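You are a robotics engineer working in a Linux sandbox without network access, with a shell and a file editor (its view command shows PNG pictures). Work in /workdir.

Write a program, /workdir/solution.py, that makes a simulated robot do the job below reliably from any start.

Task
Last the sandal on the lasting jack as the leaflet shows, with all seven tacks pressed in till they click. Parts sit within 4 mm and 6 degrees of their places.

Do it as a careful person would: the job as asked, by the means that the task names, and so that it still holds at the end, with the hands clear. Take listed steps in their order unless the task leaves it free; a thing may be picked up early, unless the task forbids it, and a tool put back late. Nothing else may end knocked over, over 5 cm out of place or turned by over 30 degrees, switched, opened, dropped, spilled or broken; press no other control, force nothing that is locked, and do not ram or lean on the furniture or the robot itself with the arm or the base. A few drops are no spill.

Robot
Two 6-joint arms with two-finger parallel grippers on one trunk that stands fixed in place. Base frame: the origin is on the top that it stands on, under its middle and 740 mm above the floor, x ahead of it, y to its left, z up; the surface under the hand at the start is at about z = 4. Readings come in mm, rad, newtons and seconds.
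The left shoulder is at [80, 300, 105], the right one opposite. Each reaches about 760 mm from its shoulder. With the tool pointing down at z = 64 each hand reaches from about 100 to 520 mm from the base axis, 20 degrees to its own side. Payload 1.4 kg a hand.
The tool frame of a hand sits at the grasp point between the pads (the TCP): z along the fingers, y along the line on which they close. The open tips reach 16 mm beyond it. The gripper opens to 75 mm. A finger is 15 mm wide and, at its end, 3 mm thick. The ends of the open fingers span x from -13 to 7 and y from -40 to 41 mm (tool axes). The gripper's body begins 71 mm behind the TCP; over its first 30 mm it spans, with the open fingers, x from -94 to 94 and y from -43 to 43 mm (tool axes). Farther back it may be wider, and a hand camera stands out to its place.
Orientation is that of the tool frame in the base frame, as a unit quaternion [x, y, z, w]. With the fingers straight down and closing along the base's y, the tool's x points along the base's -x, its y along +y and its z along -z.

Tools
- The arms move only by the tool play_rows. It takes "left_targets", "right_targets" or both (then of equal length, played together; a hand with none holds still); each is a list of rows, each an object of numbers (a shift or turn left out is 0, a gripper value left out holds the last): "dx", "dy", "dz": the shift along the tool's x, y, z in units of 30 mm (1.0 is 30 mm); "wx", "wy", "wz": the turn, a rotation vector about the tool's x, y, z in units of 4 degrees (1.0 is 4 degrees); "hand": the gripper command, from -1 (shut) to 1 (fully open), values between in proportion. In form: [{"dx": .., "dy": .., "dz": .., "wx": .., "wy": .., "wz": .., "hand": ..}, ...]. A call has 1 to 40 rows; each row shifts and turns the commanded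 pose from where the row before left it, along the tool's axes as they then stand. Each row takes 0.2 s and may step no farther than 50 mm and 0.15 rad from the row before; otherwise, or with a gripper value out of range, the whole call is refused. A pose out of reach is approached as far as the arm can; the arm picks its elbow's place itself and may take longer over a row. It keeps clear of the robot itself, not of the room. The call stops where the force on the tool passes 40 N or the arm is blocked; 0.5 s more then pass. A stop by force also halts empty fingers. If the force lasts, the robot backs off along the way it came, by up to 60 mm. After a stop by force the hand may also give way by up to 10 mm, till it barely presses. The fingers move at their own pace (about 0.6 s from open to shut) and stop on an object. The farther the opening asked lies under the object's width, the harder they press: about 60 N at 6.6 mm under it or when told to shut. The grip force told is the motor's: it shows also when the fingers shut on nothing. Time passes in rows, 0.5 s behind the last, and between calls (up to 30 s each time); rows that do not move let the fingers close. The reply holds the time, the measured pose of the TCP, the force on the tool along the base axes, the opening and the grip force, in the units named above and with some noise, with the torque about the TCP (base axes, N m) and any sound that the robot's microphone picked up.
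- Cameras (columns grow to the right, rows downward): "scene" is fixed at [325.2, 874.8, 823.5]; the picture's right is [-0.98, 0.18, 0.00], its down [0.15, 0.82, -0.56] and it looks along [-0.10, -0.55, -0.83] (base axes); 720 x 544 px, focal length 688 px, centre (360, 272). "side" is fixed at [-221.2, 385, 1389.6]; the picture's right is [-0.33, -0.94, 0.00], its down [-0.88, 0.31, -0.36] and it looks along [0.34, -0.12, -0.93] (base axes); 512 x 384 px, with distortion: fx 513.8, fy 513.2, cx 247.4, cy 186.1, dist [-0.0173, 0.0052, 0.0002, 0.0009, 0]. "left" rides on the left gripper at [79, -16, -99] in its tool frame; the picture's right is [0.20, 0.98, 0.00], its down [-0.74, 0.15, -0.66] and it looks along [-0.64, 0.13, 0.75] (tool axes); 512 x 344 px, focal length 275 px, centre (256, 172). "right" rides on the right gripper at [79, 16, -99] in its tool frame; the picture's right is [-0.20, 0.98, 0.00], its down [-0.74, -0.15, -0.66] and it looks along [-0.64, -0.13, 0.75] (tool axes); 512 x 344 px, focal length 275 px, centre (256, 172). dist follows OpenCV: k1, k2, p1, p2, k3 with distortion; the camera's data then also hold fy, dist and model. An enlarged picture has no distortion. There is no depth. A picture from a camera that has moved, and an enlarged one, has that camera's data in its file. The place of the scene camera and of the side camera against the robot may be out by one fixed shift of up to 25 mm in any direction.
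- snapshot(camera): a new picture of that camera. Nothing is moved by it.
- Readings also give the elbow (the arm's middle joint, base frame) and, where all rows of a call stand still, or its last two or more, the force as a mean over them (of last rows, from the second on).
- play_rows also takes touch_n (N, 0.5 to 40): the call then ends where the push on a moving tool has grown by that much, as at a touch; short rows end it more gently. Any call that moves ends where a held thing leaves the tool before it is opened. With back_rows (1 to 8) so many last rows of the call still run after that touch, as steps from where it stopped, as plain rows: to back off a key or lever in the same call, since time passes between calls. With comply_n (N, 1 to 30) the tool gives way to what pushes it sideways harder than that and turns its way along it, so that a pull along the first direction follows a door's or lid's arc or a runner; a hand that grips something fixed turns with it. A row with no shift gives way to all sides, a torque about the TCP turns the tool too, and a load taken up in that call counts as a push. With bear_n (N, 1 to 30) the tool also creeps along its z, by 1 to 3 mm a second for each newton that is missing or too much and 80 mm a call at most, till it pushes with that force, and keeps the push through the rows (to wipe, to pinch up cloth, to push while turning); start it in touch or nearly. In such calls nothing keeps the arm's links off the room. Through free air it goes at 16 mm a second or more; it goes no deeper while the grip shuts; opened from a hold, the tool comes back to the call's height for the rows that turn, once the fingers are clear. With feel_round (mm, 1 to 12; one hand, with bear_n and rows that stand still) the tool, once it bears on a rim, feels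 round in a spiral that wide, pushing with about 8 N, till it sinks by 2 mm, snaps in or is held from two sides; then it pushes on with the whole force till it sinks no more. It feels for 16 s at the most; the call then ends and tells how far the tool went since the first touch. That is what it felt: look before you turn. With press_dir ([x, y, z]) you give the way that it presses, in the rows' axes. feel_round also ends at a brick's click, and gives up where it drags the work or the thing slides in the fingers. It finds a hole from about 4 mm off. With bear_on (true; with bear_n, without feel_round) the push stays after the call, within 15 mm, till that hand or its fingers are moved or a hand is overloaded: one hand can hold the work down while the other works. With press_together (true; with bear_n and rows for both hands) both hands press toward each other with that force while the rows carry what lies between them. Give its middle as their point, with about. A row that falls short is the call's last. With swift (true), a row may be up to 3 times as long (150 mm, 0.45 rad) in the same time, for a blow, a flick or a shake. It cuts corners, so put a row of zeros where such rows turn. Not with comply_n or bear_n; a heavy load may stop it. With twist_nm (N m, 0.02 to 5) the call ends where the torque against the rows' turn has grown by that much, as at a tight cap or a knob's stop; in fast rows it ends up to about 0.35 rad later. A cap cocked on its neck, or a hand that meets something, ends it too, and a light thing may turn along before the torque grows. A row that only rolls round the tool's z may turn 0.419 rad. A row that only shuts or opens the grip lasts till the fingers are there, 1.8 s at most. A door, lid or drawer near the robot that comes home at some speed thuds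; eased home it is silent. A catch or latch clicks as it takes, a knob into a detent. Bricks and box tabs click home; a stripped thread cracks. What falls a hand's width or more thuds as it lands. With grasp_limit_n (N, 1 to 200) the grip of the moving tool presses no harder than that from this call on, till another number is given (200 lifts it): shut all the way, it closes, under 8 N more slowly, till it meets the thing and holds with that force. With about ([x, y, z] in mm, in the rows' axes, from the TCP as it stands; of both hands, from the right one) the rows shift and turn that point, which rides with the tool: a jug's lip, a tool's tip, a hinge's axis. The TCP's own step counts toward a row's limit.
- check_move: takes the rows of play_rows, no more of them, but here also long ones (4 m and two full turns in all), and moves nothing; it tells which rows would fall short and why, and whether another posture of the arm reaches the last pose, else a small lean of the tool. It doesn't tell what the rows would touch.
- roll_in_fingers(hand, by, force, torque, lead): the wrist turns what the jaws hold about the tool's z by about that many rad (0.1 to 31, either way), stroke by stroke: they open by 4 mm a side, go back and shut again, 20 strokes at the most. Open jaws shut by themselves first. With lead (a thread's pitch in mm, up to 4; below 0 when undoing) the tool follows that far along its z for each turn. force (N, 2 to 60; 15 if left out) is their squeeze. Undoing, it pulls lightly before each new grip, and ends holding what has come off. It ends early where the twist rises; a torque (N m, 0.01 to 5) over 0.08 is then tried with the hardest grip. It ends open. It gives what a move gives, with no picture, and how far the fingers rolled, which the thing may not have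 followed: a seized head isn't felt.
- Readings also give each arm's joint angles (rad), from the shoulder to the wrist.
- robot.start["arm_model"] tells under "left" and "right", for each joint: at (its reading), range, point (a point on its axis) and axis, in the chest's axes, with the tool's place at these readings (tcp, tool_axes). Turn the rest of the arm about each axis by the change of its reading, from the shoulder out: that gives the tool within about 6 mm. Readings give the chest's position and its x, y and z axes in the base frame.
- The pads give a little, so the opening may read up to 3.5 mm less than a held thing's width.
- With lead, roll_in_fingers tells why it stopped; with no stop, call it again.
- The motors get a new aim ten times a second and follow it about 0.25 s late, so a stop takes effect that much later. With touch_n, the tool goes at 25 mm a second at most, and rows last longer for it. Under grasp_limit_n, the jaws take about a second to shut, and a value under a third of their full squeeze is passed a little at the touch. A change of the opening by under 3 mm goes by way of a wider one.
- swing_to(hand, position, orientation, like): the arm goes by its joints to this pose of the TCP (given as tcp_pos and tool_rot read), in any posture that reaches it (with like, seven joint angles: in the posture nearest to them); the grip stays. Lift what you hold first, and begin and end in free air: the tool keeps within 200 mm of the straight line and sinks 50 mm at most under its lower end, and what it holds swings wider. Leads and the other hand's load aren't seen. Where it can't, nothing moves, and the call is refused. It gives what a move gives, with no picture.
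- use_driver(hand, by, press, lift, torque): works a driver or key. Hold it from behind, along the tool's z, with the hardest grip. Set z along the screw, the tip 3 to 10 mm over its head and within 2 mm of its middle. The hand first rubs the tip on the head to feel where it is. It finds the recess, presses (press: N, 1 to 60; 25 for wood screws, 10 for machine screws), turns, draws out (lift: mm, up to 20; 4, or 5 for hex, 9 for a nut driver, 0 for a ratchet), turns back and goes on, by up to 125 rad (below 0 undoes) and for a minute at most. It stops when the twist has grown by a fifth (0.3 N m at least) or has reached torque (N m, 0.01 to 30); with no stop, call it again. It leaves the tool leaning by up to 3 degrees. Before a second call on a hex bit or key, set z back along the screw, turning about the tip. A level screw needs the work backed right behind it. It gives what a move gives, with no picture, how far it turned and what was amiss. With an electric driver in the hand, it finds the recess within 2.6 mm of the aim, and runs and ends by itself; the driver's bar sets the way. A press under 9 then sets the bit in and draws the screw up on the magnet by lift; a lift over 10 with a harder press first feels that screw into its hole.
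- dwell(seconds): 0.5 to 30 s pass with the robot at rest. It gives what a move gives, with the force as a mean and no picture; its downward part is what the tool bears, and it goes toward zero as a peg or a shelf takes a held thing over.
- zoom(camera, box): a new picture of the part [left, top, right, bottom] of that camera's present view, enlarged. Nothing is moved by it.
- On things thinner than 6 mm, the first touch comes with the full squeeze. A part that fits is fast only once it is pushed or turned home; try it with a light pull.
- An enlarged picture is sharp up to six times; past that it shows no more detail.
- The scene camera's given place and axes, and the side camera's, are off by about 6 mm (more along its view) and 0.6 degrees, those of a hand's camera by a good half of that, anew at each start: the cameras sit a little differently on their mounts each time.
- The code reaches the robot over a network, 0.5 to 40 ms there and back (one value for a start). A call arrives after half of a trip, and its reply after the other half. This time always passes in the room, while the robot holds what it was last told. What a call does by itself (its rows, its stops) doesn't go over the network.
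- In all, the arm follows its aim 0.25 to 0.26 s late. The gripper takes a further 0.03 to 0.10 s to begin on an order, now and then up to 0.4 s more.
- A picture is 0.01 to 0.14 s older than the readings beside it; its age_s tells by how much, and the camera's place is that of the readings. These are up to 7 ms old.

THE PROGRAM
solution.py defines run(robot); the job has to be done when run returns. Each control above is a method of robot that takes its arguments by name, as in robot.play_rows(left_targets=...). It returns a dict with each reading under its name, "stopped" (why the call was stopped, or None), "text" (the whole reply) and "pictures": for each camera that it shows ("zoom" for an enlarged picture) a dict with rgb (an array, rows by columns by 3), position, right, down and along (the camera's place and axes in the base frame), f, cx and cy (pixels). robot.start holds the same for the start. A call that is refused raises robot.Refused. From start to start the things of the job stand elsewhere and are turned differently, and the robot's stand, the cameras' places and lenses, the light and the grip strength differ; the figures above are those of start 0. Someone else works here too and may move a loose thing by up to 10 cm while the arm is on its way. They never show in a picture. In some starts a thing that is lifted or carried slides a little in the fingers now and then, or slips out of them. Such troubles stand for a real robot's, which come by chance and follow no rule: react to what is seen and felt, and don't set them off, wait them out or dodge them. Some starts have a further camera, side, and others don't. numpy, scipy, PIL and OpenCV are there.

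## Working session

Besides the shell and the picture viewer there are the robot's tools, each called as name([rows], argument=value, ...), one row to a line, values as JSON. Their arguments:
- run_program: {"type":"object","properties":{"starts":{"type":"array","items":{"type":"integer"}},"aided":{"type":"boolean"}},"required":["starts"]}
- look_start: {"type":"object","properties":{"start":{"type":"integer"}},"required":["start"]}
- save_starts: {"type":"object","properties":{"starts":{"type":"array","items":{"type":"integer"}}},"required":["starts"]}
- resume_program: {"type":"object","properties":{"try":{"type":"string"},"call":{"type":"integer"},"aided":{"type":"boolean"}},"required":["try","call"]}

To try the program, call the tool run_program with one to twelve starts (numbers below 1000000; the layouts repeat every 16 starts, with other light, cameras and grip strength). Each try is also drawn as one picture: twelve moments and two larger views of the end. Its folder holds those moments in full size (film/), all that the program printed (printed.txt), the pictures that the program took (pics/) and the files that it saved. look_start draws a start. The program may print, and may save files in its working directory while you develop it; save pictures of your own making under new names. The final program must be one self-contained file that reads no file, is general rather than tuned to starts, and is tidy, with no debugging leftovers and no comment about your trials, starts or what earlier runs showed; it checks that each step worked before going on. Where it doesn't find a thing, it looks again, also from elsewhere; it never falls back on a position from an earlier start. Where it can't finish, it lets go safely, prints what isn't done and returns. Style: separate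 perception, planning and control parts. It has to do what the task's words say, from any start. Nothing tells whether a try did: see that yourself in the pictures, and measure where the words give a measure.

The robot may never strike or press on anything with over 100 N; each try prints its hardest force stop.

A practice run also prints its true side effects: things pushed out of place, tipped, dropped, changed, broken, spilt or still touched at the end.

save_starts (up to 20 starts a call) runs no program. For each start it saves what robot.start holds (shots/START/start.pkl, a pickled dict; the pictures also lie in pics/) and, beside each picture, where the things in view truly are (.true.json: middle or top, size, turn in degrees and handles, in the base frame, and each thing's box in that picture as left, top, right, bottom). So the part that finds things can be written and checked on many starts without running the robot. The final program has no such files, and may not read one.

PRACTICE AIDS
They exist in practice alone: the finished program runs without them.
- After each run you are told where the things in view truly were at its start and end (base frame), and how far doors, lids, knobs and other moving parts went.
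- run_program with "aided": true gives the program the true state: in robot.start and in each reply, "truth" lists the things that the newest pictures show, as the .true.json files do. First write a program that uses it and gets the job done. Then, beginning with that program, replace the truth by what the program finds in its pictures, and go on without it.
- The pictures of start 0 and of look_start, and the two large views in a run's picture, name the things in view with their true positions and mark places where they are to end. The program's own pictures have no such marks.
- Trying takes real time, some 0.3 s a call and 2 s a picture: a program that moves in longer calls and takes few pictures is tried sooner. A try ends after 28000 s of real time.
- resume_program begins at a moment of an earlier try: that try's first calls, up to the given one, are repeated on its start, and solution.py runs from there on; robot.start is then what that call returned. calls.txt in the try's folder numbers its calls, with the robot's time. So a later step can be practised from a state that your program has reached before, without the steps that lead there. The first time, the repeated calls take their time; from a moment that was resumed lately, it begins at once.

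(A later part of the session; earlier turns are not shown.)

```bash
cd /workdir && ls && wc -l src/*.py && cat src/h_job.py
```

```text
build.py
cm15.pkl
dev.py
devscene.py
devwrap.py
exp
fitk.py
fitk2.py
lg
m2_fing.pkl
m2_heel.pkl
m2_ins.pkl
m2_last.pkl
m2_toe.pkl
m2_vamp.pkl
m_bench.py
m_fing.py
m_heel.py
m_ins.py
m_jack.py
m_last.pkl
m_last.py
m_last2.py
m_strap.py
m_strap2.py
m_tack.py
m_toe.pkl
m_vamp.pkl
mont.py
ov
pics
runs
seg
sfm.py
shots
solution.py
src
start0
sub.py
sv
t_a.py
t_cal.py
t_cover.py
t_dry.py
t_hard.py
t_hind.py
t_ident.py
t_meas.py
t_pivot.py
t_press.py
t_rake.py
t_search.py
t_side.py
t_smoke.py
t_tack.py
truth.py
   184 src/a_geom.py
    96 src/b0_mesh.py
   144 src/b1_parts.py
   156 src/b2_grasps.py
   286 src/c1_calib.py
   207 src/c2_fit.py
   286 src/c3_search.py
   200 src/d1_room.py
   763 src/d2_transfer.py
   323 src/e_arm.py
   140 src/f_look.py
   241 src/g_hands.py
   491 src/h_job.py
  3517 total


# ======================================================================
# Control: bringing a held thing to its place, by sight
# ======================================================================

class Mounting:
    """A held thing on its way onto the jack or the last (the base). The other arm watches from the side.

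    Poses of the thing, and the focus (the points that matter most once it is in place), are in the base's frame.
    """

    def __init__(self, job, work, place, focus, border):
        self.job, self.scene, self.work, self.thing, self.arm = job, job.scene, work, work.arm.held, work.arm
        self.shape, self.base = self.scene.base_for(self.thing)
        self.way = inv(self.base) @ work.way
        self.focus, self.border = np.array(focus, float), border
        self.views, self.offsets, self.touched = [], {}, False
        self.own = apply(inv(self.way[-1] if place is None else place), focus)
        self.along = X if self.thing.part in SLIDING else Z

    def tool(self, T):
        """The tool pose that gives the thing this pose on the base."""
        return self.base @ T @ inv(self.arm.in_hand)

    def miss(self, T):
        """How far the thing's points of the focus are from where the pose T puts them."""
        return apply(inv(self.base) @ self.thing.pose, self.own) - apply(T, self.own)

    def look(self, arm):
        return arm.look(np.r_[apply(self.base, self.focus), apply(self.thing.pose, self.own)], self.border)

    def look_from_both(self):
        return [self.look(arm) for arm in (self.arm.partner, self.arm) if not arm.parked]

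    def measure_afresh(self, reach, goal):
        """Measures from the sides that tell most, for a thing that is next lined up at the goal.

        These pictures are kept, since one side alone tells little of depth. After a touch they count for the base only.
        """
        watcher, self.views, self.touched = self.arm.partner, [], False
        tools = np.array([self.arm.pose, self.tool(goal), self.tool(self.way[-1])])
        focus = apply(self.base @ goal, self.own)
        for q in plan_watch(self.scene, watcher, (self.shape, self.base), focus, tools, self.base[:3, :3] @ self.along):
            if joint_span(q, watcher.q) > 1:
                offset = self.offsets.get(watcher.hand.stand, np.eye(4))
                self.job.go(watcher, q, OPEN)
                self.offsets[watcher.hand.stand] = offset
            self.views.append(self.look(watcher))
        self.views.append(self.look(self.arm))
        self.fit([], reach)

    def measure(self):
        self.fit(self.look_from_both(), 3)

    def fit(self, fresh, reach):
        """Updates the poses of the base and of the thing in the fingers; they may be off by about reach (mm)."""
        arm, part, views, found = self.arm, self.thing.part, self.views + fresh, []
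        for reach, slipped in zip(reach * np.array([1, 1.6, 0.6, 2.8]), [self.touched] * 3 + [True]):
            slipped = slipped and bool(fresh)
            offsets, sigma = dict(self.offsets), (reach / 9 if slipped else 1) * np.array([4, 1.5, 4, 0.05, 0.15, 0.05])
            bodies = [Body(self.shape, self.base, (4, 4, 3, 0.012, 0.012, 0.03)),
                      Body(part.mesh, arm.in_hand, sigma, arm.name, self.views if slipped else ())]
            base, held = fit_shapes(bodies, views, reach, samples=450, offsets=offsets)
            say("  measured %d %.2f %.2f | %.2f %.2f w%.2f" % (len(views), base.support, base.seen, held.support, held.seen, held.weakest), "base", (apply(inv(self.base) @ base.pose, self.focus) - self.focus).mean(0).round(1), (rotvec(inv(self.base) @ base.pose) / DEG).round(1), "held", (apply(held.pose, self.own) - apply(arm.in_hand, self.own)).mean(0).round(1), (rotvec(held.pose @ inv(arm.in_hand)) / DEG).round(1), base.slips.get(arm.partner.hand.stand))  #D
            base.support *= self.scene.may_bear(part, base.pose)
            found.append((base.support + held.support + held.weakest / 2 - 0.03 * len(found) - 0.1 * slipped, base, held, offsets))
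            if base.support > 0.55 and held.weakest > (0.58 if fresh else 0.7):
                break
        _, base, held, self.offsets = max(found, key=lambda fit: fit[0])
        for view in fresh or views:  #D
            draw("m", view, [(self.shape, base.drawn[view]), (part.mesh, held.drawn[view])])  #D
        if base.support < 0.45:
            raise Trouble(f"the place for the {part.name} is not where it was")
        if held.support < 0.45:
            raise Trouble(f"the {part.name} is not held as it should be")
        self.base = base.pose
        arm.hold(self.thing, held.pose)
        if part is not LAST:
            self.scene.move_assembly(base.pose)

    def come_near(self):
        self.job.reach(self.arm, self.tool(self.way[0]))
        self.measure_afresh(5, self.way[1])

    def line_up(self, T, within=0.5):
        """Moves the thing freely to a pose, and corrects it by sight."""
        self.arm.move([self.tool(T)], 8)
        for _ in range(3):
            self.settle(T, within)
            if self.touched:
                self.measure_afresh(4, T)
            else:
                self.measure()
            miss = self.miss(T)
            say("  lined up", miss.round(1).tolist())  #D
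            if np.linalg.norm(miss - 0.7 * np.outer(miss @ self.along, self.along), axis=1).max() < 1.6 * within:
                return
        self.settle(T, within)

    def settle(self, T, within, **options):
        point = apply(self.arm.in_hand, self.own.mean(0))
        self.arm.settle(self.tool(T), point, within, self.base[:3, :3] @ self.along, **options)

    def go_on(self, poses, step=4):
        """Moves the thing on through poses, where it may touch. Returns how far it stays from the last one."""
        self.touched = True
        self.arm.move([self.tool(T) for T in poses], step, free=False)
        say("  short", self.miss(poses[-1]).round(1).tolist(), (rotvec(inv(self.base @ poses[-1]) @ self.thing.pose) / DEG).round(1), self.arm.force)  #D
        return self.miss(poses[-1]).mean(0)

    def thread(self, above, depth, circles=(0.8, 1.4, 2.0)):
        """Lowers the thing from a pose by a depth at which holes and pins have met.

        Where it is held up, it feels round in circles; if that fails, it is lifted and tried again a little aside.
        """
        inside = shifted(above, -depth * Z)
        for aside in np.r_[[0 * Z, 0 * Z], 1.2 * compass(4)]:
            self.line_up(shifted(above, aside))
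            short = self.go_on([shifted(inside, aside)])
            for radius in circles:
                if short[2] > 1.7:
                    short = self.go_on(shifted(inside, aside + radius * compass(8)[np.r_[0:8, 0]]), 1.0)
            self.measure()
            miss = self.miss(inside)
            say("  threaded", miss.round(1).tolist())  #D
            if miss[:, 2].max() < 2.2 and np.linalg.norm(miss[:, :2], axis=1).max() < 3:
                return
        raise Trouble(f"the {self.thing.part.name} does not go on")

    def slide(self, place):
        """Slides the thing along the sole to its place. Where it catches, it goes back and on again at another height."""
        for lift in (1.5, 0.5, 2.6, 1.5):
            along = self.miss(place).mean(0)[0]
            for share in (1, 0.5, 0) if abs(along) > 20 else (1, 0):
                short, sideways, _ = self.go_on([shifted(place, [share * along, 0, lift])], 6)
                if abs(sideways) > 5:
                    raise Trouble(f"the {self.thing.part.name} is pushed aside")
            if short * np.sign(along) < 3:
                return
            self.go_on([shifted(place, [short + 6 * np.sign(along), 0, lift])])
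        raise Trouble(f"the {self.thing.part.name} does not slide home")

    def press_in(self, entry):
        """Presses the held tack in. Its tip enters the tab's hole, which lies aside by the entry, and draws that along.

        Where the tip is held up, the tack is lifted, measured and tried again a little aside.
        """
        arm, seat = self.arm, shifted(self.way[-1], -2 * Z)
        for aside in np.r_[[0 * Z, 0 * Z], 1.8 * compass(4)]:
            self.line_up(shifted(self.way[1], entry + aside), 0.4)
            height = 12.2 + self.go_on([shifted(seat, entry + aside + 12.2 * Z)])[2]
            self.settle(shifted(seat, aside + height * Z), 0.6, tries=3, free=False)
            arm.snapped, aim = False, aside + 9 * Z
            for force, highest in ((4, np.inf), (6.5, 9.3), (9.5, 6.8)):
                bend = arm.press([self.tool(shifted(seat, aim))], arm.in_hand[:3, 3], -force * Z)
                miss = self.miss(seat)[0]
                say("  pressed", force, miss.round(1), round(bend, 1), arm.force, arm.snapped)  #D
                if arm.snapped:
                    return
                if miss[2] + bend > highest:
                    break
                aim = miss - 3 * Z
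            else:
                return
            arm.relax()
        raise Trouble("the tack does not go in")

    def release(self, rest, within=np.inf):
        """Lets go of the thing, which is to settle in the pose rest. Returns the pose in which it is then seen.

        If it does not seem to be there, within so many mm, it is looked at again from other sides.
        """
        thing, guesses = self.thing, [rest, inv(self.base) @ self.thing.pose]
        self.job.let_go(self.arm, self.work)
        thing.pose, self.border = self.base @ rest, self.border + 10
        seen = self.scene.inspect(thing, guesses, self.views + self.look_from_both(), self.views, self.offsets)
        if seen is None or max(misfit(seen, rest, apply(rest, self.own))) > within:
            seen = self.scene.inspect(thing, guesses, self.job.view_closely(thing.middle, max(thing.part.radius, 20)))
        if seen is None:
            self.job.seek_again(thing)
            raise Trouble(f"the {thing.part.name} has not stayed where it was put")
        return seen


# ======================================================================
# The job
# ======================================================================

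def laid_flat(T, z):
    return pose([T[0, 3], T[1, 3], z], rot(Z * math.atan2(T[1, 0], T[0, 0])))


def misfit(T, place, points):
    """By how much the pose T has these points off their places, at the most: sideways and in height.

    Nothing can lie lower than its place, so half of that is put down to the measurement.
    """
    off = apply(T @ inv(place), points) - points
    return np.linalg.norm(off[:, :2], axis=1).max(), np.maximum(off[:, 2], -off[:, 2] / 2).max()


def tab_holes(part):
    return np.array([(x, y, TAB_TOP) for x, y in HOLES[part.name] if y])


class Job(Handling):
    MOST_TRIES = 12

    def __init__(self, robot):
        super().__init__(robot)
        self.tries, self.pushes, self.cleared = collections.Counter(), collections.Counter(), False
        self.heard, self.clicked = set(), set()     # the holes at which a tack has been heard to click, and is known to be home

    def mount_last(self, last):
        work = self.fetch(last, goal_site(self.scene, last, pose()))
        checkpoint(self, "last held")  #D
        mounting = Mounting(self, work, None, [(-19.5, 0, 61), (19.5, 0, 61)], 75)
        mounting.come_near()
        mounting.thread(mounting.way[1], 10, ())
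        for T in (mounting.way[2], shifted(LAST_ON_JACK, 6 * Z), LAST_ON_JACK):
            mounting.go_on([T])
        seen = mounting.release(LAST_ON_JACK, 3.5)
        sideways, height = misfit(seen, LAST_ON_JACK, apply(LAST_ON_JACK, [(30, 0, -40), (110, 20, 0), (110, -20, 0)]))
        say("  verdict", sideways, height)  #D
        last.placed = bool(sideways < 4.5 and height < 3.5)

    def mount_sheet(self, thing):
        place = PLACES[thing.part]
        work = self.fetch(thing, goal_site(self.scene, thing, place))
        checkpoint(self, thing.part.name + " held")  #D
        mounting = Mounting(self, work, None, PIN_TIPS, 60 if thing.part is INSOLE_PART else 35)
        mounting.come_near()
        mounting.thread(mounting.way[1], 8)
        rest = laid_flat(mounting.way[-1], place[2, 3])
        seen = mounting.release(rest, 2.5)
        say("  verdict", misfit(seen, rest, PIN_TIPS), misfit(seen, rest, apply(rest, thing.part.corners)))  #D
        if max(misfit(seen, rest, PIN_TIPS)) < 2.5 and max(misfit(seen, rest, apply(rest, thing.part.corners))) < 6:
            thing.pose, thing.placed = self.scene.thing(LAST).pose @ place, True

    def hang(self, thing):
        """Slides a strap or the heel piece onto the last, as far as the hold allows."""
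        place = PLACES[thing.part]
        work = self.fetch(thing, goal_site(self.scene, thing, place))
        checkpoint(self, thing.part.name + " held")  #D
        mounting = Mounting(self, work, place, tab_holes(thing.part), 45)
        say("  way", mounting.way[:, :3, 3].round(1).tolist())  #D
        mounting.come_near()
        mounting.line_up(mounting.way[1], 0.7)
        mounting.go_on(mounting.way[2:], 6)
        mounting.measure()
        if abs(mounting.miss(mounting.way[-1]).mean(0)[1]) > 6:
            raise Trouble(f"the {thing.part.name} is pushed aside")
        if gap(mounting.way[-1], place)[0] < 1:
            mounting.along = Z
            mounting.line_up(shifted(place, 1.0 * Z))
        mounting.release(laid_flat(inv(mounting.base) @ thing.pose, TAB_TOP))

    def slide_home(self, thing):
        """Takes a strap or the heel piece where it hangs on the last, and slides it to its place."""
        place = PLACES[thing.part]
        plan = plan_direct(self.arms, *slide_sites(self.scene, thing, place))
        if plan is None:
            raise Trouble(f"no hand can slide the {thing.part.name} home")
        _, take, work = plan
        try:
            if not self.close_on(thing, take):
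                raise Trouble(f"the {thing.part.name} is not held as it should be")
            mounting = Mounting(self, work, place, tab_holes(thing.part), 45)
            mounting.measure_afresh(5, place)
            mounting.slide(place)
            mounting.along = Z
            mounting.line_up(shifted(place, 1.0 * Z))
        except Trouble:
            if take.arm.held:
                self.let_go(take.arm, take)
            raise
        mounting.release(laid_flat(inv(mounting.base) @ thing.pose, TAB_TOP))

    def mount_piece(self, thing):
        """One stage in bringing a strap or the heel piece to its place. The more tries it has had, the less it must be true."""
        last, place = self.scene.thing(LAST), PLACES[thing.part]

        def within(sideways, height):
            off = misfit(inv(last.pose) @ thing.pose, place, tab_holes(thing.part))
            say("  verdict", np.round(off, 1))  #D
            return thing in self.scene.lying() and off[0] < sideways and off[1] < height

        tolerance = min(1.0 + 0.3 * self.tries[thing.part, None], 3.0)
        if not within(90, 9):
            self.hang(thing)
        elif not within(tolerance - 0.5, 2.5):
            self.slide_home(thing)
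        if within(tolerance, 2.5):
            thing.pose, thing.placed = last.pose @ laid_flat(inv(last.pose) @ thing.pose, TAB_TOP), True

    def choose_tack(self, goal):
        """The tack in a hand, or else the one that is best got to the goal."""
        tacks = self.scene.loose(TACK)
        held = [arm.held for arm in self.arms if arm.held in tacks]
        plans = [] if held else [plan_direct(self.arms, pick_site(self.scene, tack), goal) for tack in tacks]
        say("  tack costs", [plan and round(plan[0], 1) for plan in plans])  #D
        return held[0] if held else tacks[np.argmin([(plan[0] if plan else 20) + 2 * (len(t.missed) + t.fetches) for plan, t in zip(plans, tacks)])]

    def tab_offset(self, piece, hole, mounting):
        """By how much a hole of a strap or the heel piece lies aside of its place."""
        last = self.scene.thing(LAST)
        seen = self.scene.inspect(piece, [inv(last.pose) @ piece.pose], mounting.views, (), mounting.offsets)
        flat = laid_flat(inv(last.pose) @ piece.pose, TAB_TOP)
        off = (apply(flat @ inv(PLACES[piece.part]), [*hole, 0]) - [*hole, 0]) * [1, 1, 0]
        say("  tab offset", off.round(1))  #D
        piece.pose, mounting.shape = last.pose @ flat, self.scene.assembly()
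        if (seen is None or np.linalg.norm(off) > 3.5) and not self.tacked(piece):
            piece.placed = False
            raise Trouble(f"the {piece.part.name} has shifted")
        return off

    def tacked(self, thing):
        """Whether a thing is held by a tack that is home, or is one."""
        if thing.part is TACK:
            return any(self.scene.tack_at(hole) is thing for hole in self.clicked)
        return any(thing.part is INSOLE_PART or hole[1] and hole in HOLES.get(thing.part.name, []) for hole in self.clicked)

    def judge_tack(self, tack, hole, seen):
        """Notes whether a tack that is seen in this pose on the last stands in its hole, and whether it is home."""
        off = seen[:3, 3] - tack_place(hole)[:3, 3]
        say("  verdict", off.round(1), hole in self.heard)  #D
        tack.placed = bool(np.linalg.norm(off[:2]) < 3.5 and seen[2, 2] > 0.97)
        if tack.placed and off[2] < 1.3 + 0.5 * self.pushes[hole] and (hole in self.heard or self.pushes[hole] > 1):
            self.clicked.add(hole)
            tack.pose = self.scene.thing(LAST).pose @ tack_place(hole)

    def set_tack(self, part, hole):
        """Presses a tack into one of the holes that go with a part. A tack that is stuck there is drawn out first."""
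        place = tack_place(hole)
        tack = self.scene.tack_at(hole)
        if tack:
            tack.placed, self.pushes[hole] = False, 0
        goal = goal_site(self.scene, tack or self.scene.loose(TACK)[0], place)
        tack = tack or self.choose_tack(goal)
        work = self.fetch(tack, goal)
        checkpoint(self, "tack held")  #D
        mounting = Mounting(self, work, None, [apply(place, -TACK_PIN * Z)], 34)
        mounting.come_near()
        mounting.press_in(0.6 * self.tab_offset(self.scene.thing(part), hole, mounting) if hole[1] else 0 * Z)
        try:
            seen = mounting.release(shifted(mounting.way[-1], -0.5 * Z), 4)
        finally:
            self.heard |= {hole} if work.arm.snapped else set()
        self.judge_tack(tack, hole, seen)

    def push_home(self, tack, hole):
        """Presses on a tack that stands in its hole with the shut fingertips."""
        tack.placed, last = True, self.scene.thing(LAST)
        work = next(iter(push_site(self.scene, tack).all(self.arms)), None)
        if work is None:
            raise Trouble("no hand can press on the tack")
        arm, on_last = work.arm, inv(last.pose) @ work.way[-1] @ work.grasp.pose
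        self.reach(arm, shifted(last.pose @ on_last, -30 * work.direction), 0)
        fit = fit_shape(self.scene.assembly(), last.pose, [arm.look(tack.middle[None], 45)], 6, (4, 4, 2, 0.01, 0.01, 0.02))
        if fit.support < 0.45:
            raise Trouble("the last is not where it was")
        self.scene.move_assembly(fit.pose)
        tool, point = last.pose @ on_last, apply(inv(work.grasp.pose), (TACK_HEAD + 3) * Z)
        arm.move([tool], 8)
        arm.settle(tool, point, 0.8)
        arm.snapped = False
        for force in (4, 9, 15, 22):
            arm.press([shifted(arm.pose, -5 * Z)], point, -force * Z)
            say("  pushed", force, (arm.pose[:3, 3] - tool[:3, 3]).round(1), arm.force, arm.snapped)  #D
            if arm.snapped:
                break
        arm.back_out()
        self.pushes[hole] += 1
        seen = tack_place(hole)
        if arm.snapped:
            self.heard.add(hole)
        else:
            seen = self.scene.inspect(tack, [inv(last.pose) @ tack.pose, seen], self.view_closely(tack.middle, 20))
        if seen is None:
            tack.placed = False
            self.seek_again(tack)
        else:
            self.judge_tack(tack, hole, seen)

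    def clear_the_way(self):
        """Sets aside what lies where the mounted last would keep the hands from it."""
        for thing in self.scene.lying():
            if thing.part is not LAST and thing in self.scene.things and under_the_work(self.scene, thing):
                self.set_aside(thing)
        self.cleared = True

    def seems_in_place(self, thing, views):
        part, last = thing.part, self.scene.thing(LAST)
        place = inv(last.pose) @ thing.pose
        seen = self.scene.inspect(thing, [place], views)
        colour = np.mean([shade(part, thing.pose, view, LAST) for view in views])
        points = tab_holes(part) if part in SLIDING else place[None, :3, 3] if part is TACK else PIN_TIPS
        say("  audit", part.name, round(colour, 2), seen is not None and misfit(seen, place, points))  #D
        thing.pose = last.pose @ place
        return seen is not None and colour > -0.1 and max(misfit(seen, place, points)) < 3.5

    def audit(self):
        """Looks whether all that was put in place is still there; what is not counts as loose or as lost."""
        last, views = self.scene.thing(LAST), self.view_sandal()
        seat = self.scene.jack @ LAST_ON_JACK
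        fits = [fit_shape(self.scene.assembly(), T, views, reach, (5, 5, 3, 0.02, 0.02, 0.04), [(JACK, self.scene.jack)])
                for T, reach in ((last.pose, 4), (seat, 5), (seat, 10))]
        whole = max(fits, key=lambda fit: fit.support + self.scene.may_bear(INSOLE_PART, fit.pose))
        say("  audit", round(whole.support, 2), dpose(last.pose, whole.pose), dpose(seat, whole.pose))  #D
        self.scene.move_assembly(whole.pose if self.scene.may_bear(INSOLE_PART, whole.pose) else seat)
        if max(whole.support, fit_shape(LAST.mesh, last.pose, views, 3, (3, 3, 1.5, 0.02, 0.02, 0.05), self.scene.blockers(last)).support) < 0.3:
            raise Trouble("the last is not where it was")
        for thing in [t for t in self.scene.things if t.placed and t is not last and not self.tacked(t)]:
            if not (self.seems_in_place(thing, views) or self.seems_in_place(thing, self.view_closely(thing.middle, thing.part.radius))):
                thing.placed = False
                self.seek_again(thing)

    def steps_left(self):
        """The leaflet's steps that are not done: a part, and the hole if a tack is to go through it."""
        placed = [thing.part for thing in self.scene.things if thing.placed]
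        return [(part, hole) for part in PLACES for hole in [None] * (part not in placed) + HOLES.get(part.name, [])
                if hole not in self.clicked]

    def do_step(self, part, hole):
        say("STEP", part.name, hole, self.tries[part, hole])  #D
        needed = TACK if hole else part
        for arm in self.arms:
            if arm.held and arm.held.part is not needed:
                self.set_aside(arm.held)
        standing = hole and self.scene.tack_at(hole)
        if standing and self.pushes[hole] < 3:
            self.push_home(standing, hole)
        elif not (standing or self.scene.loose(needed)) or len(self.scene.lost) > self.sought:
            self.find_missing(needed)
            report(self)  #D
        elif not self.cleared:
            self.clear_the_way()
        elif hole:
            self.tries[part, hole] += 1
            self.set_tack(part, hole)
        else:
            self.tries[part, hole] += 1
            mount = self.mount_last if part is LAST else self.mount_piece if part in SLIDING else self.mount_sheet
            mount(self.scene.thing(part))

    def take_bearings(self, setbacks):
        """After a setback, or if something was heard to fall, puts the hands in order and checks the sandal."""
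        if setbacks or any(arm.thudded for arm in self.arms):
            self.recover(afresh=setbacks > 1)
            for arm in self.arms:
                arm.thudded = False
            if any(thing.placed for thing in self.scene.things):
                self.audit()

    def do(self):
        """Works through the steps. After a setback a step is tried again."""
        setbacks = []
        while self.steps_left() and max(len(setbacks), self.tries[self.steps_left()[0]]) < self.MOST_TRIES:
            try:
                self.take_bearings(len(setbacks))
                self.do_step(*self.steps_left()[0])
                if not self.steps_left():
                    self.audit()
                setbacks = []
            except (Trouble, self.robot.Refused) as trouble:
                say("TROUBLE", trouble)  #D
                setbacks.append(trouble)
            checkpoint(self, "after step")  #D
        if self.steps_left():
            raise setbacks[-1] if setbacks else Trouble("a part does not come to its place")

    def withdraw(self):
        """Lays down what the hands still hold, and takes them clear."""
        with contextlib.suppress(Trouble):
            self.recover(afresh=True)
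        for arm in self.arms + self.arms:
            if not arm.parked:
                with contextlib.suppress(Trouble):
                    self.park(arm)


def run(robot):
    job = Job(robot)
    try:
        job.survey()
        job.do()
    except (Trouble, robot.Refused) as trouble:
        left = [f"the tack at {hole} mm" if hole else f"the {part.name}" for part, hole in job.steps_left()]
        print(f"Stopped, as {trouble}. Not in place: {', '.join(left)}.")
    job.withdraw()
```

```bash
cd /workdir && cat src/f_look.py && cat src/c3_search.py
```

```text
# ======================================================================
# Control: moving the arms about, and looking for things
# ======================================================================

SURVEY = {"left": [(0.22, -0.25, 1.81, 1.37, 1.15, 0.24), (0.47, -0.21, 1.64, 1.14, 0.95, 1.48), (0.49, 0.06, 1.76, 0.82, 1.03, 1.55),
                   (0.69, 0.43, 1.12, 1.17, 0.94, 1.37), (0.82, 0.06, 1.45, 1.41, 1.42, 1.76), (0.91, 0.01, 1.64, 1.12, 2.12, -1.0),
                   (0.89, -0.52, 2.07, 1.07, 2.08, -1.6), (1.01, 0.09, 1.66, 1.33, 2.24, -1.75)],
          "right": [(0.55, 0.39, 1.16, 1.36, 1.0, 0.4), (0.56, -0.44, 1.81, 1.34, 1.18, 0.81), (0.27, -0.41, 2.15, 0.96, 0.96, 1.76),
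                    (0.18, 0.01, 1.53, 1.36, 0.84, 1.66), (0.79, 0.53, 1.02, 1.45, 0.97, 1.18), (1.02, -0.07, 1.84, 1.42, 2.29, -0.94),
                    (0.97, 0.3, 1.35, 0.98, 2.23, -1.72), (1.03, -0.41, 1.74, 1.31, 2.1, -1.69)]}


class Lookout:
    """Moves the arms through free air and keeps the scene up to date."""

    def __init__(self, robot):
        self.robot = robot
        self.arms = [Arm(robot, "left"), Arm(robot, "right")]
        self.arms[0].partner, self.arms[1].partner = self.arms[::-1]
        self.scene = Scene(self.arms)
        self.views = []     # the pictures of the bench taken since anything on it was last moved
        self.sought = 0     # how many of the lost things have been searched for

    def make_way(self, arm):
        if not arm.partner.parked and not arm.partner.held:
            self.park(arm.partner)

    def go(self, arm, q, opening=None):
        if q is not PARK:
            self.make_way(arm)
        if arm.margin(q) < 0:
            raise Trouble(f"the {arm.name} arm cannot reach that far")
        other, load = arm.partner, apply(arm.in_hand, arm.held.part.sketch) if arm.held else None
        free = posture_room(arm, q[None], arm.opening, Obstacles(arm_clouds(other, other.q, other.opening)))[0] > -3
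        route = free and plan_route(arm, q, max(arm.opening, opening or 0), self.scene.around(arm), load)
        if not route:
            arm.barred += [q] * (q is not PARK)
            raise Trouble(f"the {arm.name} arm finds no free route")
        arm.travel(route, opening)

    def reach(self, arm, tool, opening=None):
        self.go(arm, arm.kin.inverse(tool), opening)

    def park(self, arm):
        self.go(arm, PARK)
        arm.parked = True

    def survey(self):
        """Calibrates the arms on the bench, finds the jack, and levels the base frame by it."""
        for arm in self.arms:
            arm.travel([arm.q - [0, 0.27, 0, 0, 0, 0]])
        for turn in (0, 0.25, -0.25):
            for arm in self.arms:
                for q in SURVEY[arm.name]:
                    self.go(arm, np.array(q) + [turn, 0, 0, 0, 0, 0])
                    self.views.append(arm.look())
                arm.learn_camera([view for view in self.views if view.calibration is arm.calibration])
            support = calibrate(self.views)
            jack = find_jack(self.views)
            say("calibration", support, "jack", jack.merit, jack.pose[:3, 3])  #D
            if np.median(support) > 40 and jack.merit > 0.5:
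                break
        else:
            raise Trouble("the lasting jack is not to be seen")
        self.scene.jack = pose(jack.pose[:3, 3] * [1, 1, 0], rot(Z * math.atan2(jack.pose[1, 0], jack.pose[0, 0])))
        for arm in self.arms:
            arm.level(self.scene.jack @ inv(jack.pose))
        for view in self.views:
            view.update()

    def peek(self, middle, radius, earlier=(), zoom=False):
        """A picture of a place from a free hand, from another side than the earlier ones."""
        plan = plan_view(self.scene, [arm for arm in self.arms if not arm.held], middle, radius, earlier)
        if plan is None:
            return []
        if not plan[0].partner.parked:
            self.park(plan[0].partner)
        self.go(*plan, OPEN)
        self.views.append(plan[0].look(middle[None] if zoom else None, 1.5 * radius + 12))
        return self.views[-1:]

    def cover(self, hunting=False, visited=None, most=8):
        """Takes pictures of the parts of the bench that the present ones show least."""
        visited = [] if visited is None else visited
        for _ in range(most):
            place, lack = blind_spot(self.views, self.scene.jack, self.scene.footprints(), visited, hunting)
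            say("  blind spot", place.round(), round(lack, 2))  #D
            if lack < 0.3 and not hunting:
                break
            self.peek(place, 70, best_views(self.views, place, 30, 2))
            visited.append(place)

    def view_closely(self, middle, radius):
        """Enlarged pictures of a place from two sides."""
        views = self.peek(middle, radius, zoom=True)
        views += self.peek(middle, radius, views, zoom=True)
        if not views:
            raise Trouble("no hand is free to look")
        return views

    def examine(self, part, middle, expected=(), without=()):
        """The best fit of a part near a place."""
        views = self.view_closely(middle, part.radius)
        blockers = self.scene.hiding([t for t in self.scene.lying(without) if t.part is not TACK], part)
        fit = Search(part, middle, views, [(LEAFLET, self.scene.jack)], blockers).best(expected)
        say("  examined", part.name, middle.round(), part.middle(fit.pose).round(), round(fit.support, 2), round(fit.merit, 2))  #D
        return fit

    def view_sandal(self):
        return self.view_closely(apply(self.scene.thing(LAST).pose, LAST.centre * [1, 1, 0]), 75)

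    def take_stock(self, part, rejected, **where):
        """Adds to the scene what the present pictures show of a kind of part; doubtful ones get a closer look."""
        for fit in self.scene.find(part, self.views, self.scene.missing(part), rejected, **where):
            middle = part.middle(fit.pose)
            if 0.42 < fit.merit < SURE:
                fit = self.examine(part, middle, [fit.pose])
            if fit.merit > 0.68 and not self.scene.has(part, fit.pose):
                self.scene.things.append(Thing(part, fit.pose))
            else:
                rejected.append(middle)

    def find_missing(self, needed, rounds=6):
        """Looks for all that is not in the scene, till at least the needed kind of part is at hand."""
        rejected, visited, self.sought = collections.defaultdict(list), [], len(self.scene.lost)
        self.cover(most=12)
        for attempt in range(rounds):
            for part in (LAST, INSOLE_PART, HEEL, BAND, VAMP, SHANK_PART, TACK):
                if self.scene.missing(part) > 0:
                    self.take_stock(part, rejected[part], everywhere=attempt % 3 == 2)
                if self.scene.missing(part) > 0 and attempt % 3 == 1 and any(t.placed for t in self.scene.things):
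                    self.view_sandal()
                    self.take_stock(part, rejected[part], on_sole=True)
            at_hand = any(t.part is needed and not t.placed for t in self.scene.things)
            if at_hand and (attempt >= 2 or not any(self.scene.missing(part) > 0 for part in PARTS)):
                return
            self.cover(True, visited, 2)
        raise Trouble(f"no {needed.name} is to be seen")


# ======================================================================
# Perception: finding things by their colour and their edges
# ======================================================================

HUES = {    # the logarithms of red and of blue over green, less those of the bench; then their spreads
    None: (0, 0, 0.06, 0.05), JACK_PART: (0.16, 0.21, 0.05, 0.05), LAST: (0.2, -0.33, 0.06, 0.11),
    INSOLE_PART: (0.4, -0.15, 0.08, 0.07), SHANK_PART: (0.24, 0.12, 0.05, 0.05), VAMP: (0.44, 0.09, 0.15, 0.06),
    BAND: (0.35, 0.04, 0.05, 0.05), HEEL: (0.42, -0.52, 0.12, 0.18), TACK: (1.2, 0.02, 0.4, 0.14)}
GREY_PARTS = {SHANK_PART, VAMP, BAND}
SURE = 0.8      # the merit of a fit that needs no further look


@functools.lru_cache(4)
def hues(view):
    light = np.log(cv2.GaussianBlur(view.rgb.astype(np.float32), (0, 0), 0.6) + 4)
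    return light[..., [0, 2]] - light[..., 1:2]


def bench_hue(views):
    """The commonest green in one camera's pictures."""
    samples = np.concatenate([hues(v)[::3, ::3][~hand_mask(v)[::3, ::3]] for v in views])
    counts, reds, blues = np.histogram2d(*samples.T, bins=60, range=((-0.7, -0.1), (-0.5, 0.1)))
    r, b = np.unravel_index(ndimage.gaussian_filter(counts, 2).argmax(), counts.shape)
    return np.median(samples[np.abs(samples - [reds[r], blues[b]]).max(1) < 0.06], 0)


@functools.lru_cache(90)
def likeness(view, part):
    """For each pixel, how like a part's colour it is (0 to 1); None stands for the bench."""
    hue = np.float32(HUES[part])
    off = (((hues(view) - np.float32(view.calibration.bench_hue) - hue[:2]) / hue[2:]) ** 2).sum(2)
    return 1 / (1 + (off / 2.5) ** 2)


@functools.lru_cache(64)
def open_sight(view):
    """The pixels that look down past the hand."""
    pixels = np.stack(np.meshgrid(*map(np.arange, view.size)), -1)
    return (view.rays(pixels)[..., 2] < -0.25) & ~hand_mask(view, 2.0)


@functools.lru_cache(600)
def packed_cover(view, mesh, packed_pose):
    cover = silhouette(view, mesh, np.reshape(packed_pose, (4, 4)))
    return np.packbits(cv2.dilate(cover.astype(np.uint8), np.ones((7, 7))), 1)


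def sight_past(view, ignored):
    """The pixels in open sight that none of these posed shapes covers."""
    sight = open_sight(view)
    for mesh, T in ignored:
        sight = sight & (np.unpackbits(packed_cover(view, mesh, tuple(T.flat)), 1, sight.shape[1]) == 0)
    return sight


class Block:
    """A grid of points in space, along the axes of a frame."""

    def __init__(self, frame, low, high, cell):
        self.frame = frame @ pose(low) @ np.diag(np.r_[np.broadcast_to(cell, 3), 1])
        self.shape, self.cell = np.ceil((np.array(high) - low) / cell).astype(int) + 1, np.min(cell)

    def spread(self, view, image):
        """A picture's values at the points (z, y, x)."""
        lens = np.array([[view.f, 0, view.centre[0]], [0, view.f, view.centre[1]], [0, 0, 1]])
        P = lens @ (inv(view.pose) @ self.frame)[:3]
        return np.array([cv2.warpPerspective(image, np.c_[P[:, :2], P[:, 3] + z * P[:, 2]], self.shape[:2].tolist(),
                                             flags=cv2.INTER_LINEAR | cv2.WARP_INVERSE_MAP) for z in range(self.shape[2])])

    def votes(self, views, part, ignored):
        """How far the pictures agree that each point has a part's colour (1), another's (-0.25) or the bench's (-1)."""
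        total = 0
        for view in views:
            vote = 1.25 * likeness(view, part) - 0.25 - 0.75 * likeness(view, None)
            total = total + self.spread(view, cv2.merge([vote, np.ones_like(vote)]) * sight_past(view, ignored)[..., None])
        return total[..., 0] / (total[..., 1] + 0.5)

    def at(self, values, points):
        index = np.clip(apply(np.linalg.inv(self.frame), points) + 0.5, 0, self.shape - 1).astype(int)
        return values[index[..., 2], index[..., 1], index[..., 0]]

    def points(self):
        return apply(self.frame, np.moveaxis(np.indices(self.shape[::-1])[::-1], 0, -1))


def blobs(part, views, ignored, block, count):
    """The places where the pictures agree best on a spot of a part's colour and about its size."""
    size = {TACK: 3, SHANK_PART: 6, VAMP: 18, BAND: 10, HEEL: 12}.get(part, 22) / block.cell
    votes, points = np.maximum(block.votes(views, part, ignored), 0), block.points()
    score = np.array([cv2.GaussianBlur(v, (0, 0), size) - 0.8 * cv2.GaussianBlur(v, (0, 0), 3 * size) for v in votes])
    places = []
    while len(places) < count and score.max() > 0.02:
        places.append(points[np.unravel_index(score.argmax(), score.shape)])
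        score[:, np.linalg.norm(points[0, ..., :2] - places[-1][:2], axis=-1) < max(0.8 * part.radius, 16)] = 0
    return places


def best_views(views, middle, radius, count):
    """Those views that show most of a place, and largest."""
    def merit(view):
        pixels = view.project(middle + compass(8) * radius * 0.6)
        column, row = np.round(pixels[view.inside(pixels, 2)]).astype(int).T
        away = view.pose[:3, 3] - middle
        return open_sight(view)[row, column].sum() ** 2 * away[2] / (away @ away) * math.sqrt(view.f)

    return [view for view in sorted(views, key=merit, reverse=True)[:count] if merit(view) > 0]


def edge_field(view, pixels):
    """The edges of a picture, spread over about so many pixels; each as a number whose angle is twice its direction."""
    return spread_edges(view, 2 ** (round(2 * math.log2(max(pixels, 1.0))) / 2))


@functools.lru_cache(20)
def spread_edges(view, level):
    blur = max(level / 3, 0.7)
    image = tones(view, blur)
    gx, gy = (cv2.Sobel(image, cv2.CV_32F, *order, scale=max(blur, 1.0) ** 0.7 / 8) for order in ((1, 0), (0, 1)))
    xx, xy, yy = ((a * b).sum(2) for a, b in ((gx, gx), (gx, gy), (gy, gy)))
    weight = ~hand_mask(view) / (xx + yy + 2.5 ** 2)
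    field = cv2.GaussianBlur(cv2.merge([(xx - yy) * weight, 2 * xy * weight]), (0, 0), 0.6 * level)
    return np.pad(field, ((1, 1), (1, 1), (0, 0))).view(np.complex64)[..., 0]


def edge_scores(mesh, T, middle, shifts, view, tolerance):
    """How well a shape's outline lies on a picture's edges after each of these shifts."""
    scale = view.f / np.linalg.norm(middle - view.pose[:3, 3])
    outline = Outline(mesh, T, view, spacing=max(2.0, 1.2 * tolerance * scale), own_hand=True)
    field = edge_field(view, tolerance * scale)
    moved = (view.project(middle + shifts) - view.project(middle))[:, None] + outline.pixels
    column, row = np.moveaxis(np.clip(moved + 1.5, 0, view.size + 1).astype(int), -1, 0)
    normals = (outline.normals[:, 0] - 1j * outline.normals[:, 1]) ** 2
    return (field[row, column] @ normals).real / (outline.possible + 12)


class Search:
    """A search for a part's pose near one place."""

    def __init__(self, part, middle, views, ignored=(), blockers=()):
        self.part, self.middle, self.blockers = part, middle, blockers
        self.views = best_views(views, middle, part.radius, 7)
        self.spread, self.step = max(0.45 * part.radius, 8.4), max(part.radius / 15, 1.2)
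        reach = part.radius + self.spread
        self.block = Block(pose(), (middle - reach).clip([-1e4, -1e4, -2]), middle + reach, 0.8 * self.step)
        self.votes = self.block.votes(self.views, part, ignored) if self.views else None

    def colour(self, poses):
        return self.block.at(self.votes, carried(poses, self.part.tinted)).mean(-1)

    def resting(self):
        """Likely poses among those in which the part lies still on something level."""
        part, found = self.part, []
        steps = np.arange(-self.spread, self.spread + 0.1, self.step)
        for rest in part.rests:
            level = max(self.middle[2] - part.middle(rest)[2], 0)
            heights = [0] if part is JACK_PART else np.unique(np.r_[0, np.maximum(level + self.step * np.arange(-3, 4, 1.5), 0)])
            shifts = np.stack(np.meshgrid(steps, steps, heights), -1).reshape(-1, 3)
            count = 1 if part is TACK and abs(rest[2, 2]) > 0.9 else int(2.6 * part.radius / self.step)
            for yaw in np.arange(count // (2 if part is SHANK_PART else 1)) * 2 * math.pi / count:
                T = pose(rotation=rot(Z * yaw)) @ rest
                T = shifted(T, (self.middle - apply(T, part.tinted.mean(0))) * [1, 1, 0])
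                colours = self.colour(shifted(T, shifts)) + 0.03 * (shifts[:, 2] == 0)
                best = np.argsort(-colours)[:40]
                found.append((colours[best[0]], T, shifts[best], colours[best]))
        poses = []
        for _, T, shifts, colours in sorted(found, key=lambda item: -item[0])[:36]:
            edges = np.mean([edge_scores(part.mesh, T, part.middle(T), shifts, v, self.step) for v in self.views[:3]], 0)
            poses.append(((colours + 3 * edges).max(), shifted(T, shifts[(colours + 3 * edges).argmax()])))
        return [T for _, T in sorted(poses, key=lambda item: -item[0])]

    def tumbled(self):
        """Likely poses among all, for a part that leans on something."""
        part, rng, count = self.part, np.random.default_rng(0), 2500
        poses = shifted(np.eye(4), self.middle + rng.normal(0, self.spread / 2, (count, 3)))
        poses[:, :3, :3] = Rotation.random(count, random_state=rng).as_matrix()
        to_middle = pose(-part.centre)
        scores = self.colour(poses @ to_middle)
        for k, size in enumerate(np.geomspace(0.3, 0.03, 60)):
            tried = shifted(poses, rng.normal(0, 0.6 * size * part.radius, (len(poses), 3)))
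            tried[:, :3, :3] = Rotation.from_rotvec(rng.normal(0, size, (len(poses), 3))).as_matrix() @ poses[:, :3, :3]
            tried[:, 2, 3] -= np.minimum(carried(tried @ to_middle, part.corners)[..., 2].min(1), 0)
            new = self.colour(tried @ to_middle)
            poses[new > scores], scores = tried[new > scores], np.maximum(new, scores)
            order = np.argsort(-scores)[:max(int(len(poses) * 0.955), 150)]
            poses, scores = poses[order], scores[order]
        if part in (INSOLE_PART, SHANK_PART):
            poses[poses[:, 2, 2] < 0] @= pose(rotation=rot(X * math.pi))
        return list(poses @ to_middle)

    def fitted(self, T, sigma, rarity=0.0):
        fit = fit_shape(self.part.mesh, T, self.views[:5], 2 * self.step, sigma, self.blockers, samples=160)
        rarity += 0.07 * (self.part is TACK and T[2, 2] < -0.9)
        least = 0.15 if fit.support > 0.92 and self.part is not TACK else -1       # shiny parts may mirror the bench
        fit.merit = fit.support + 0.5 * np.clip(self.colour(fit.pose), least, 0.7) - 0.25 - 0.3 * max(1.6 - fit.seen, 0) - rarity
        return fit

    def best(self, expected=()):
        """The best fit; its merit is near 1 where both the edges and the colour are right."""
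        if not self.views:
            return Fit(np.eye(4))
        starts = list(expected) + distinct(self.part, self.resting(), 14 if self.part is TACK else 6)
        fits = [self.fitted(T, (10, 10, 3, 0.02, 0.02, 0.3)) for T in starts]
        if max(fit.merit for fit in fits) < 0.9 and self.part not in (TACK, JACK_PART):
            starts = [max(fits, key=lambda fit: fit.merit).pose] + distinct(self.part, self.tumbled(), 8)
            fits += [self.fitted(T, (10, 10, 10, 0.3, 0.3, 0.3), 0.04) for T in starts]
        return max(fits, key=lambda fit: fit.merit)


def distinct(part, poses, count):
    chosen = []
    for T in poses:
        if len(chosen) < count and all(gap(T, other @ turn)[1] > 0.3 for other in chosen for turn in part.turns):
            chosen.append(T)
    return chosen


def shade(part, T, view, rival=None):
    """How far one picture shows a part's colour (1) rather than the bench's or a rival's (-1) where the part should be."""
    points = apply(T, part.tinted)
    pixels = view.project(points)
    column, row = np.round(pixels[view.inside(pixels)]).astype(int).T
    clear = ~hand_mask(view)[row, column]
    return (likeness(view, part) - likeness(view, rival))[row, column][clear].sum() / (clear.sum() + 3)


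def spun_like(T, other):
    """A round part's pose, turned about its own axis till it is nearest to the other pose."""
    x = T[:3, :3].T @ other[:3, 0]
    return T @ pose(rotation=rot(Z * math.atan2(x[1], x[0])))


def squeezed(in_hand, planned):
    """Where shutting fingers leave a part: as planned, but for where it was in the plane of the pads."""
    change = in_hand @ inv(planned)
    return twist(np.r_[change[:3, 3] * [1, 0, 1], rotvec(change) * [0, 1, 0]]) @ planned


def find_jack(views):
    """The jack's fit, refined on all of the furniture around it."""
    block = Block(pose(), [60, -520, 8], [560, 520, 8], 4.0)
    places = blobs(JACK_PART, views, (), block, 3)
    best = max((Search(JACK_PART, place + 35 * Z, views).best() for place in places), key=lambda fit: fit.merit, default=Fit(pose()))
    loose = (20, 20, 20, 0.1, 0.1, 0.1)
    best.pose = fit_shape(BENCH, fit_shape(JACK, best.pose, views, 3, loose).pose, views, 3, loose, samples=600).pose
    return best


def work_block(jack, top, cell):
    return Block(jack, np.r_[WORK_AREA[0], 2], np.r_[WORK_AREA[1], top], cell)


def find_parts(part, views, jack, known, count, ignored, rejected, on_sole=False):
    """Fits for so many parts of one kind on the bench or the sole, apart from the known (part, pose) pairs; the best first."""
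    same = [other.middle(T) for other, T in known if other is part]
    blockers = [(JACK, jack)] + [(other.mesh, T) for other, T in known if other is LAST]
    alike = [(other.mesh, T) for other, T in known if other is part or {other, part} <= GREY_PARTS]
    block = work_block(jack, {LAST: 80, INSOLE_PART: 26}.get(part, 32), (3, 3, 13) if part is LAST else (3, 3, 5))
    block = Block(jack @ LAST_ON_JACK, (-15, -55, 3), (240, 55, 23), (3, 3, 5)) if on_sole else block
    expected = [jack @ LAST_ON_STAND] if part is LAST else []
    fits = []
    for place in blobs(part, views, ignored + alike, block, count + 3 + len(rejected)):
        if sum(fit.merit > SURE for fit in fits) < count:
            near = [T for T in expected if np.linalg.norm(part.middle(T) - place) < 0.7 * part.radius]
            fit = Search(part, place, views, ignored + alike, blockers).best(near)
            say("  found", part.name, place.round(), part.middle(fit.pose).round(), round(fit.support, 2), round(fit.merit, 2))  #D
            fit.merit -= 0.25 * sum(np.linalg.norm(part.middle(fit.pose) - middle) < part.radius for middle in rejected)
            if all(np.linalg.norm(part.middle(fit.pose) - middle) > 9 for middle in same):
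                fits.append(fit)
                same += [part.middle(fit.pose)] if fit.merit > SURE else []
    return sorted(fits, key=lambda fit: -fit.merit)[:count]


def blind_spot(views, jack, explained, visited, hunting):
    """The place that the pictures show least, and how badly (0 to 1). In a hunt, only bare bench counts as shown."""
    block = Block(jack, [-333, -235, 2], [378, 270, 2], 6.0)
    points, shown = block.points()[0], 0
    for view in views:
        sharp = np.minimum(view.f / np.linalg.norm(points - view.pose[:3, 3], axis=-1) / 0.6, 1) ** 2
        shown = shown + sharp * block.spread(view, open_sight(view) * (likeness(view, None) if hunting else np.float32(1)))[0]
    lack = np.maximum(1 - shown / (1.2 if hunting else 2.5), 0) * (cKDTree(explained[:, :2]).query(points[..., :2])[0] > 5)
    lack = cv2.GaussianBlur(lack, (0, 0), 3 if hunting else 7, borderType=cv2.BORDER_CONSTANT) + 0.02
    for place in visited:
        lack *= 1 - 0.8 * np.exp(-((points - place)[..., :2] ** 2).sum(-1) / 90 ** 2)
    return points[np.unravel_index(lack.argmax(), lack.shape)], lack.max()
```

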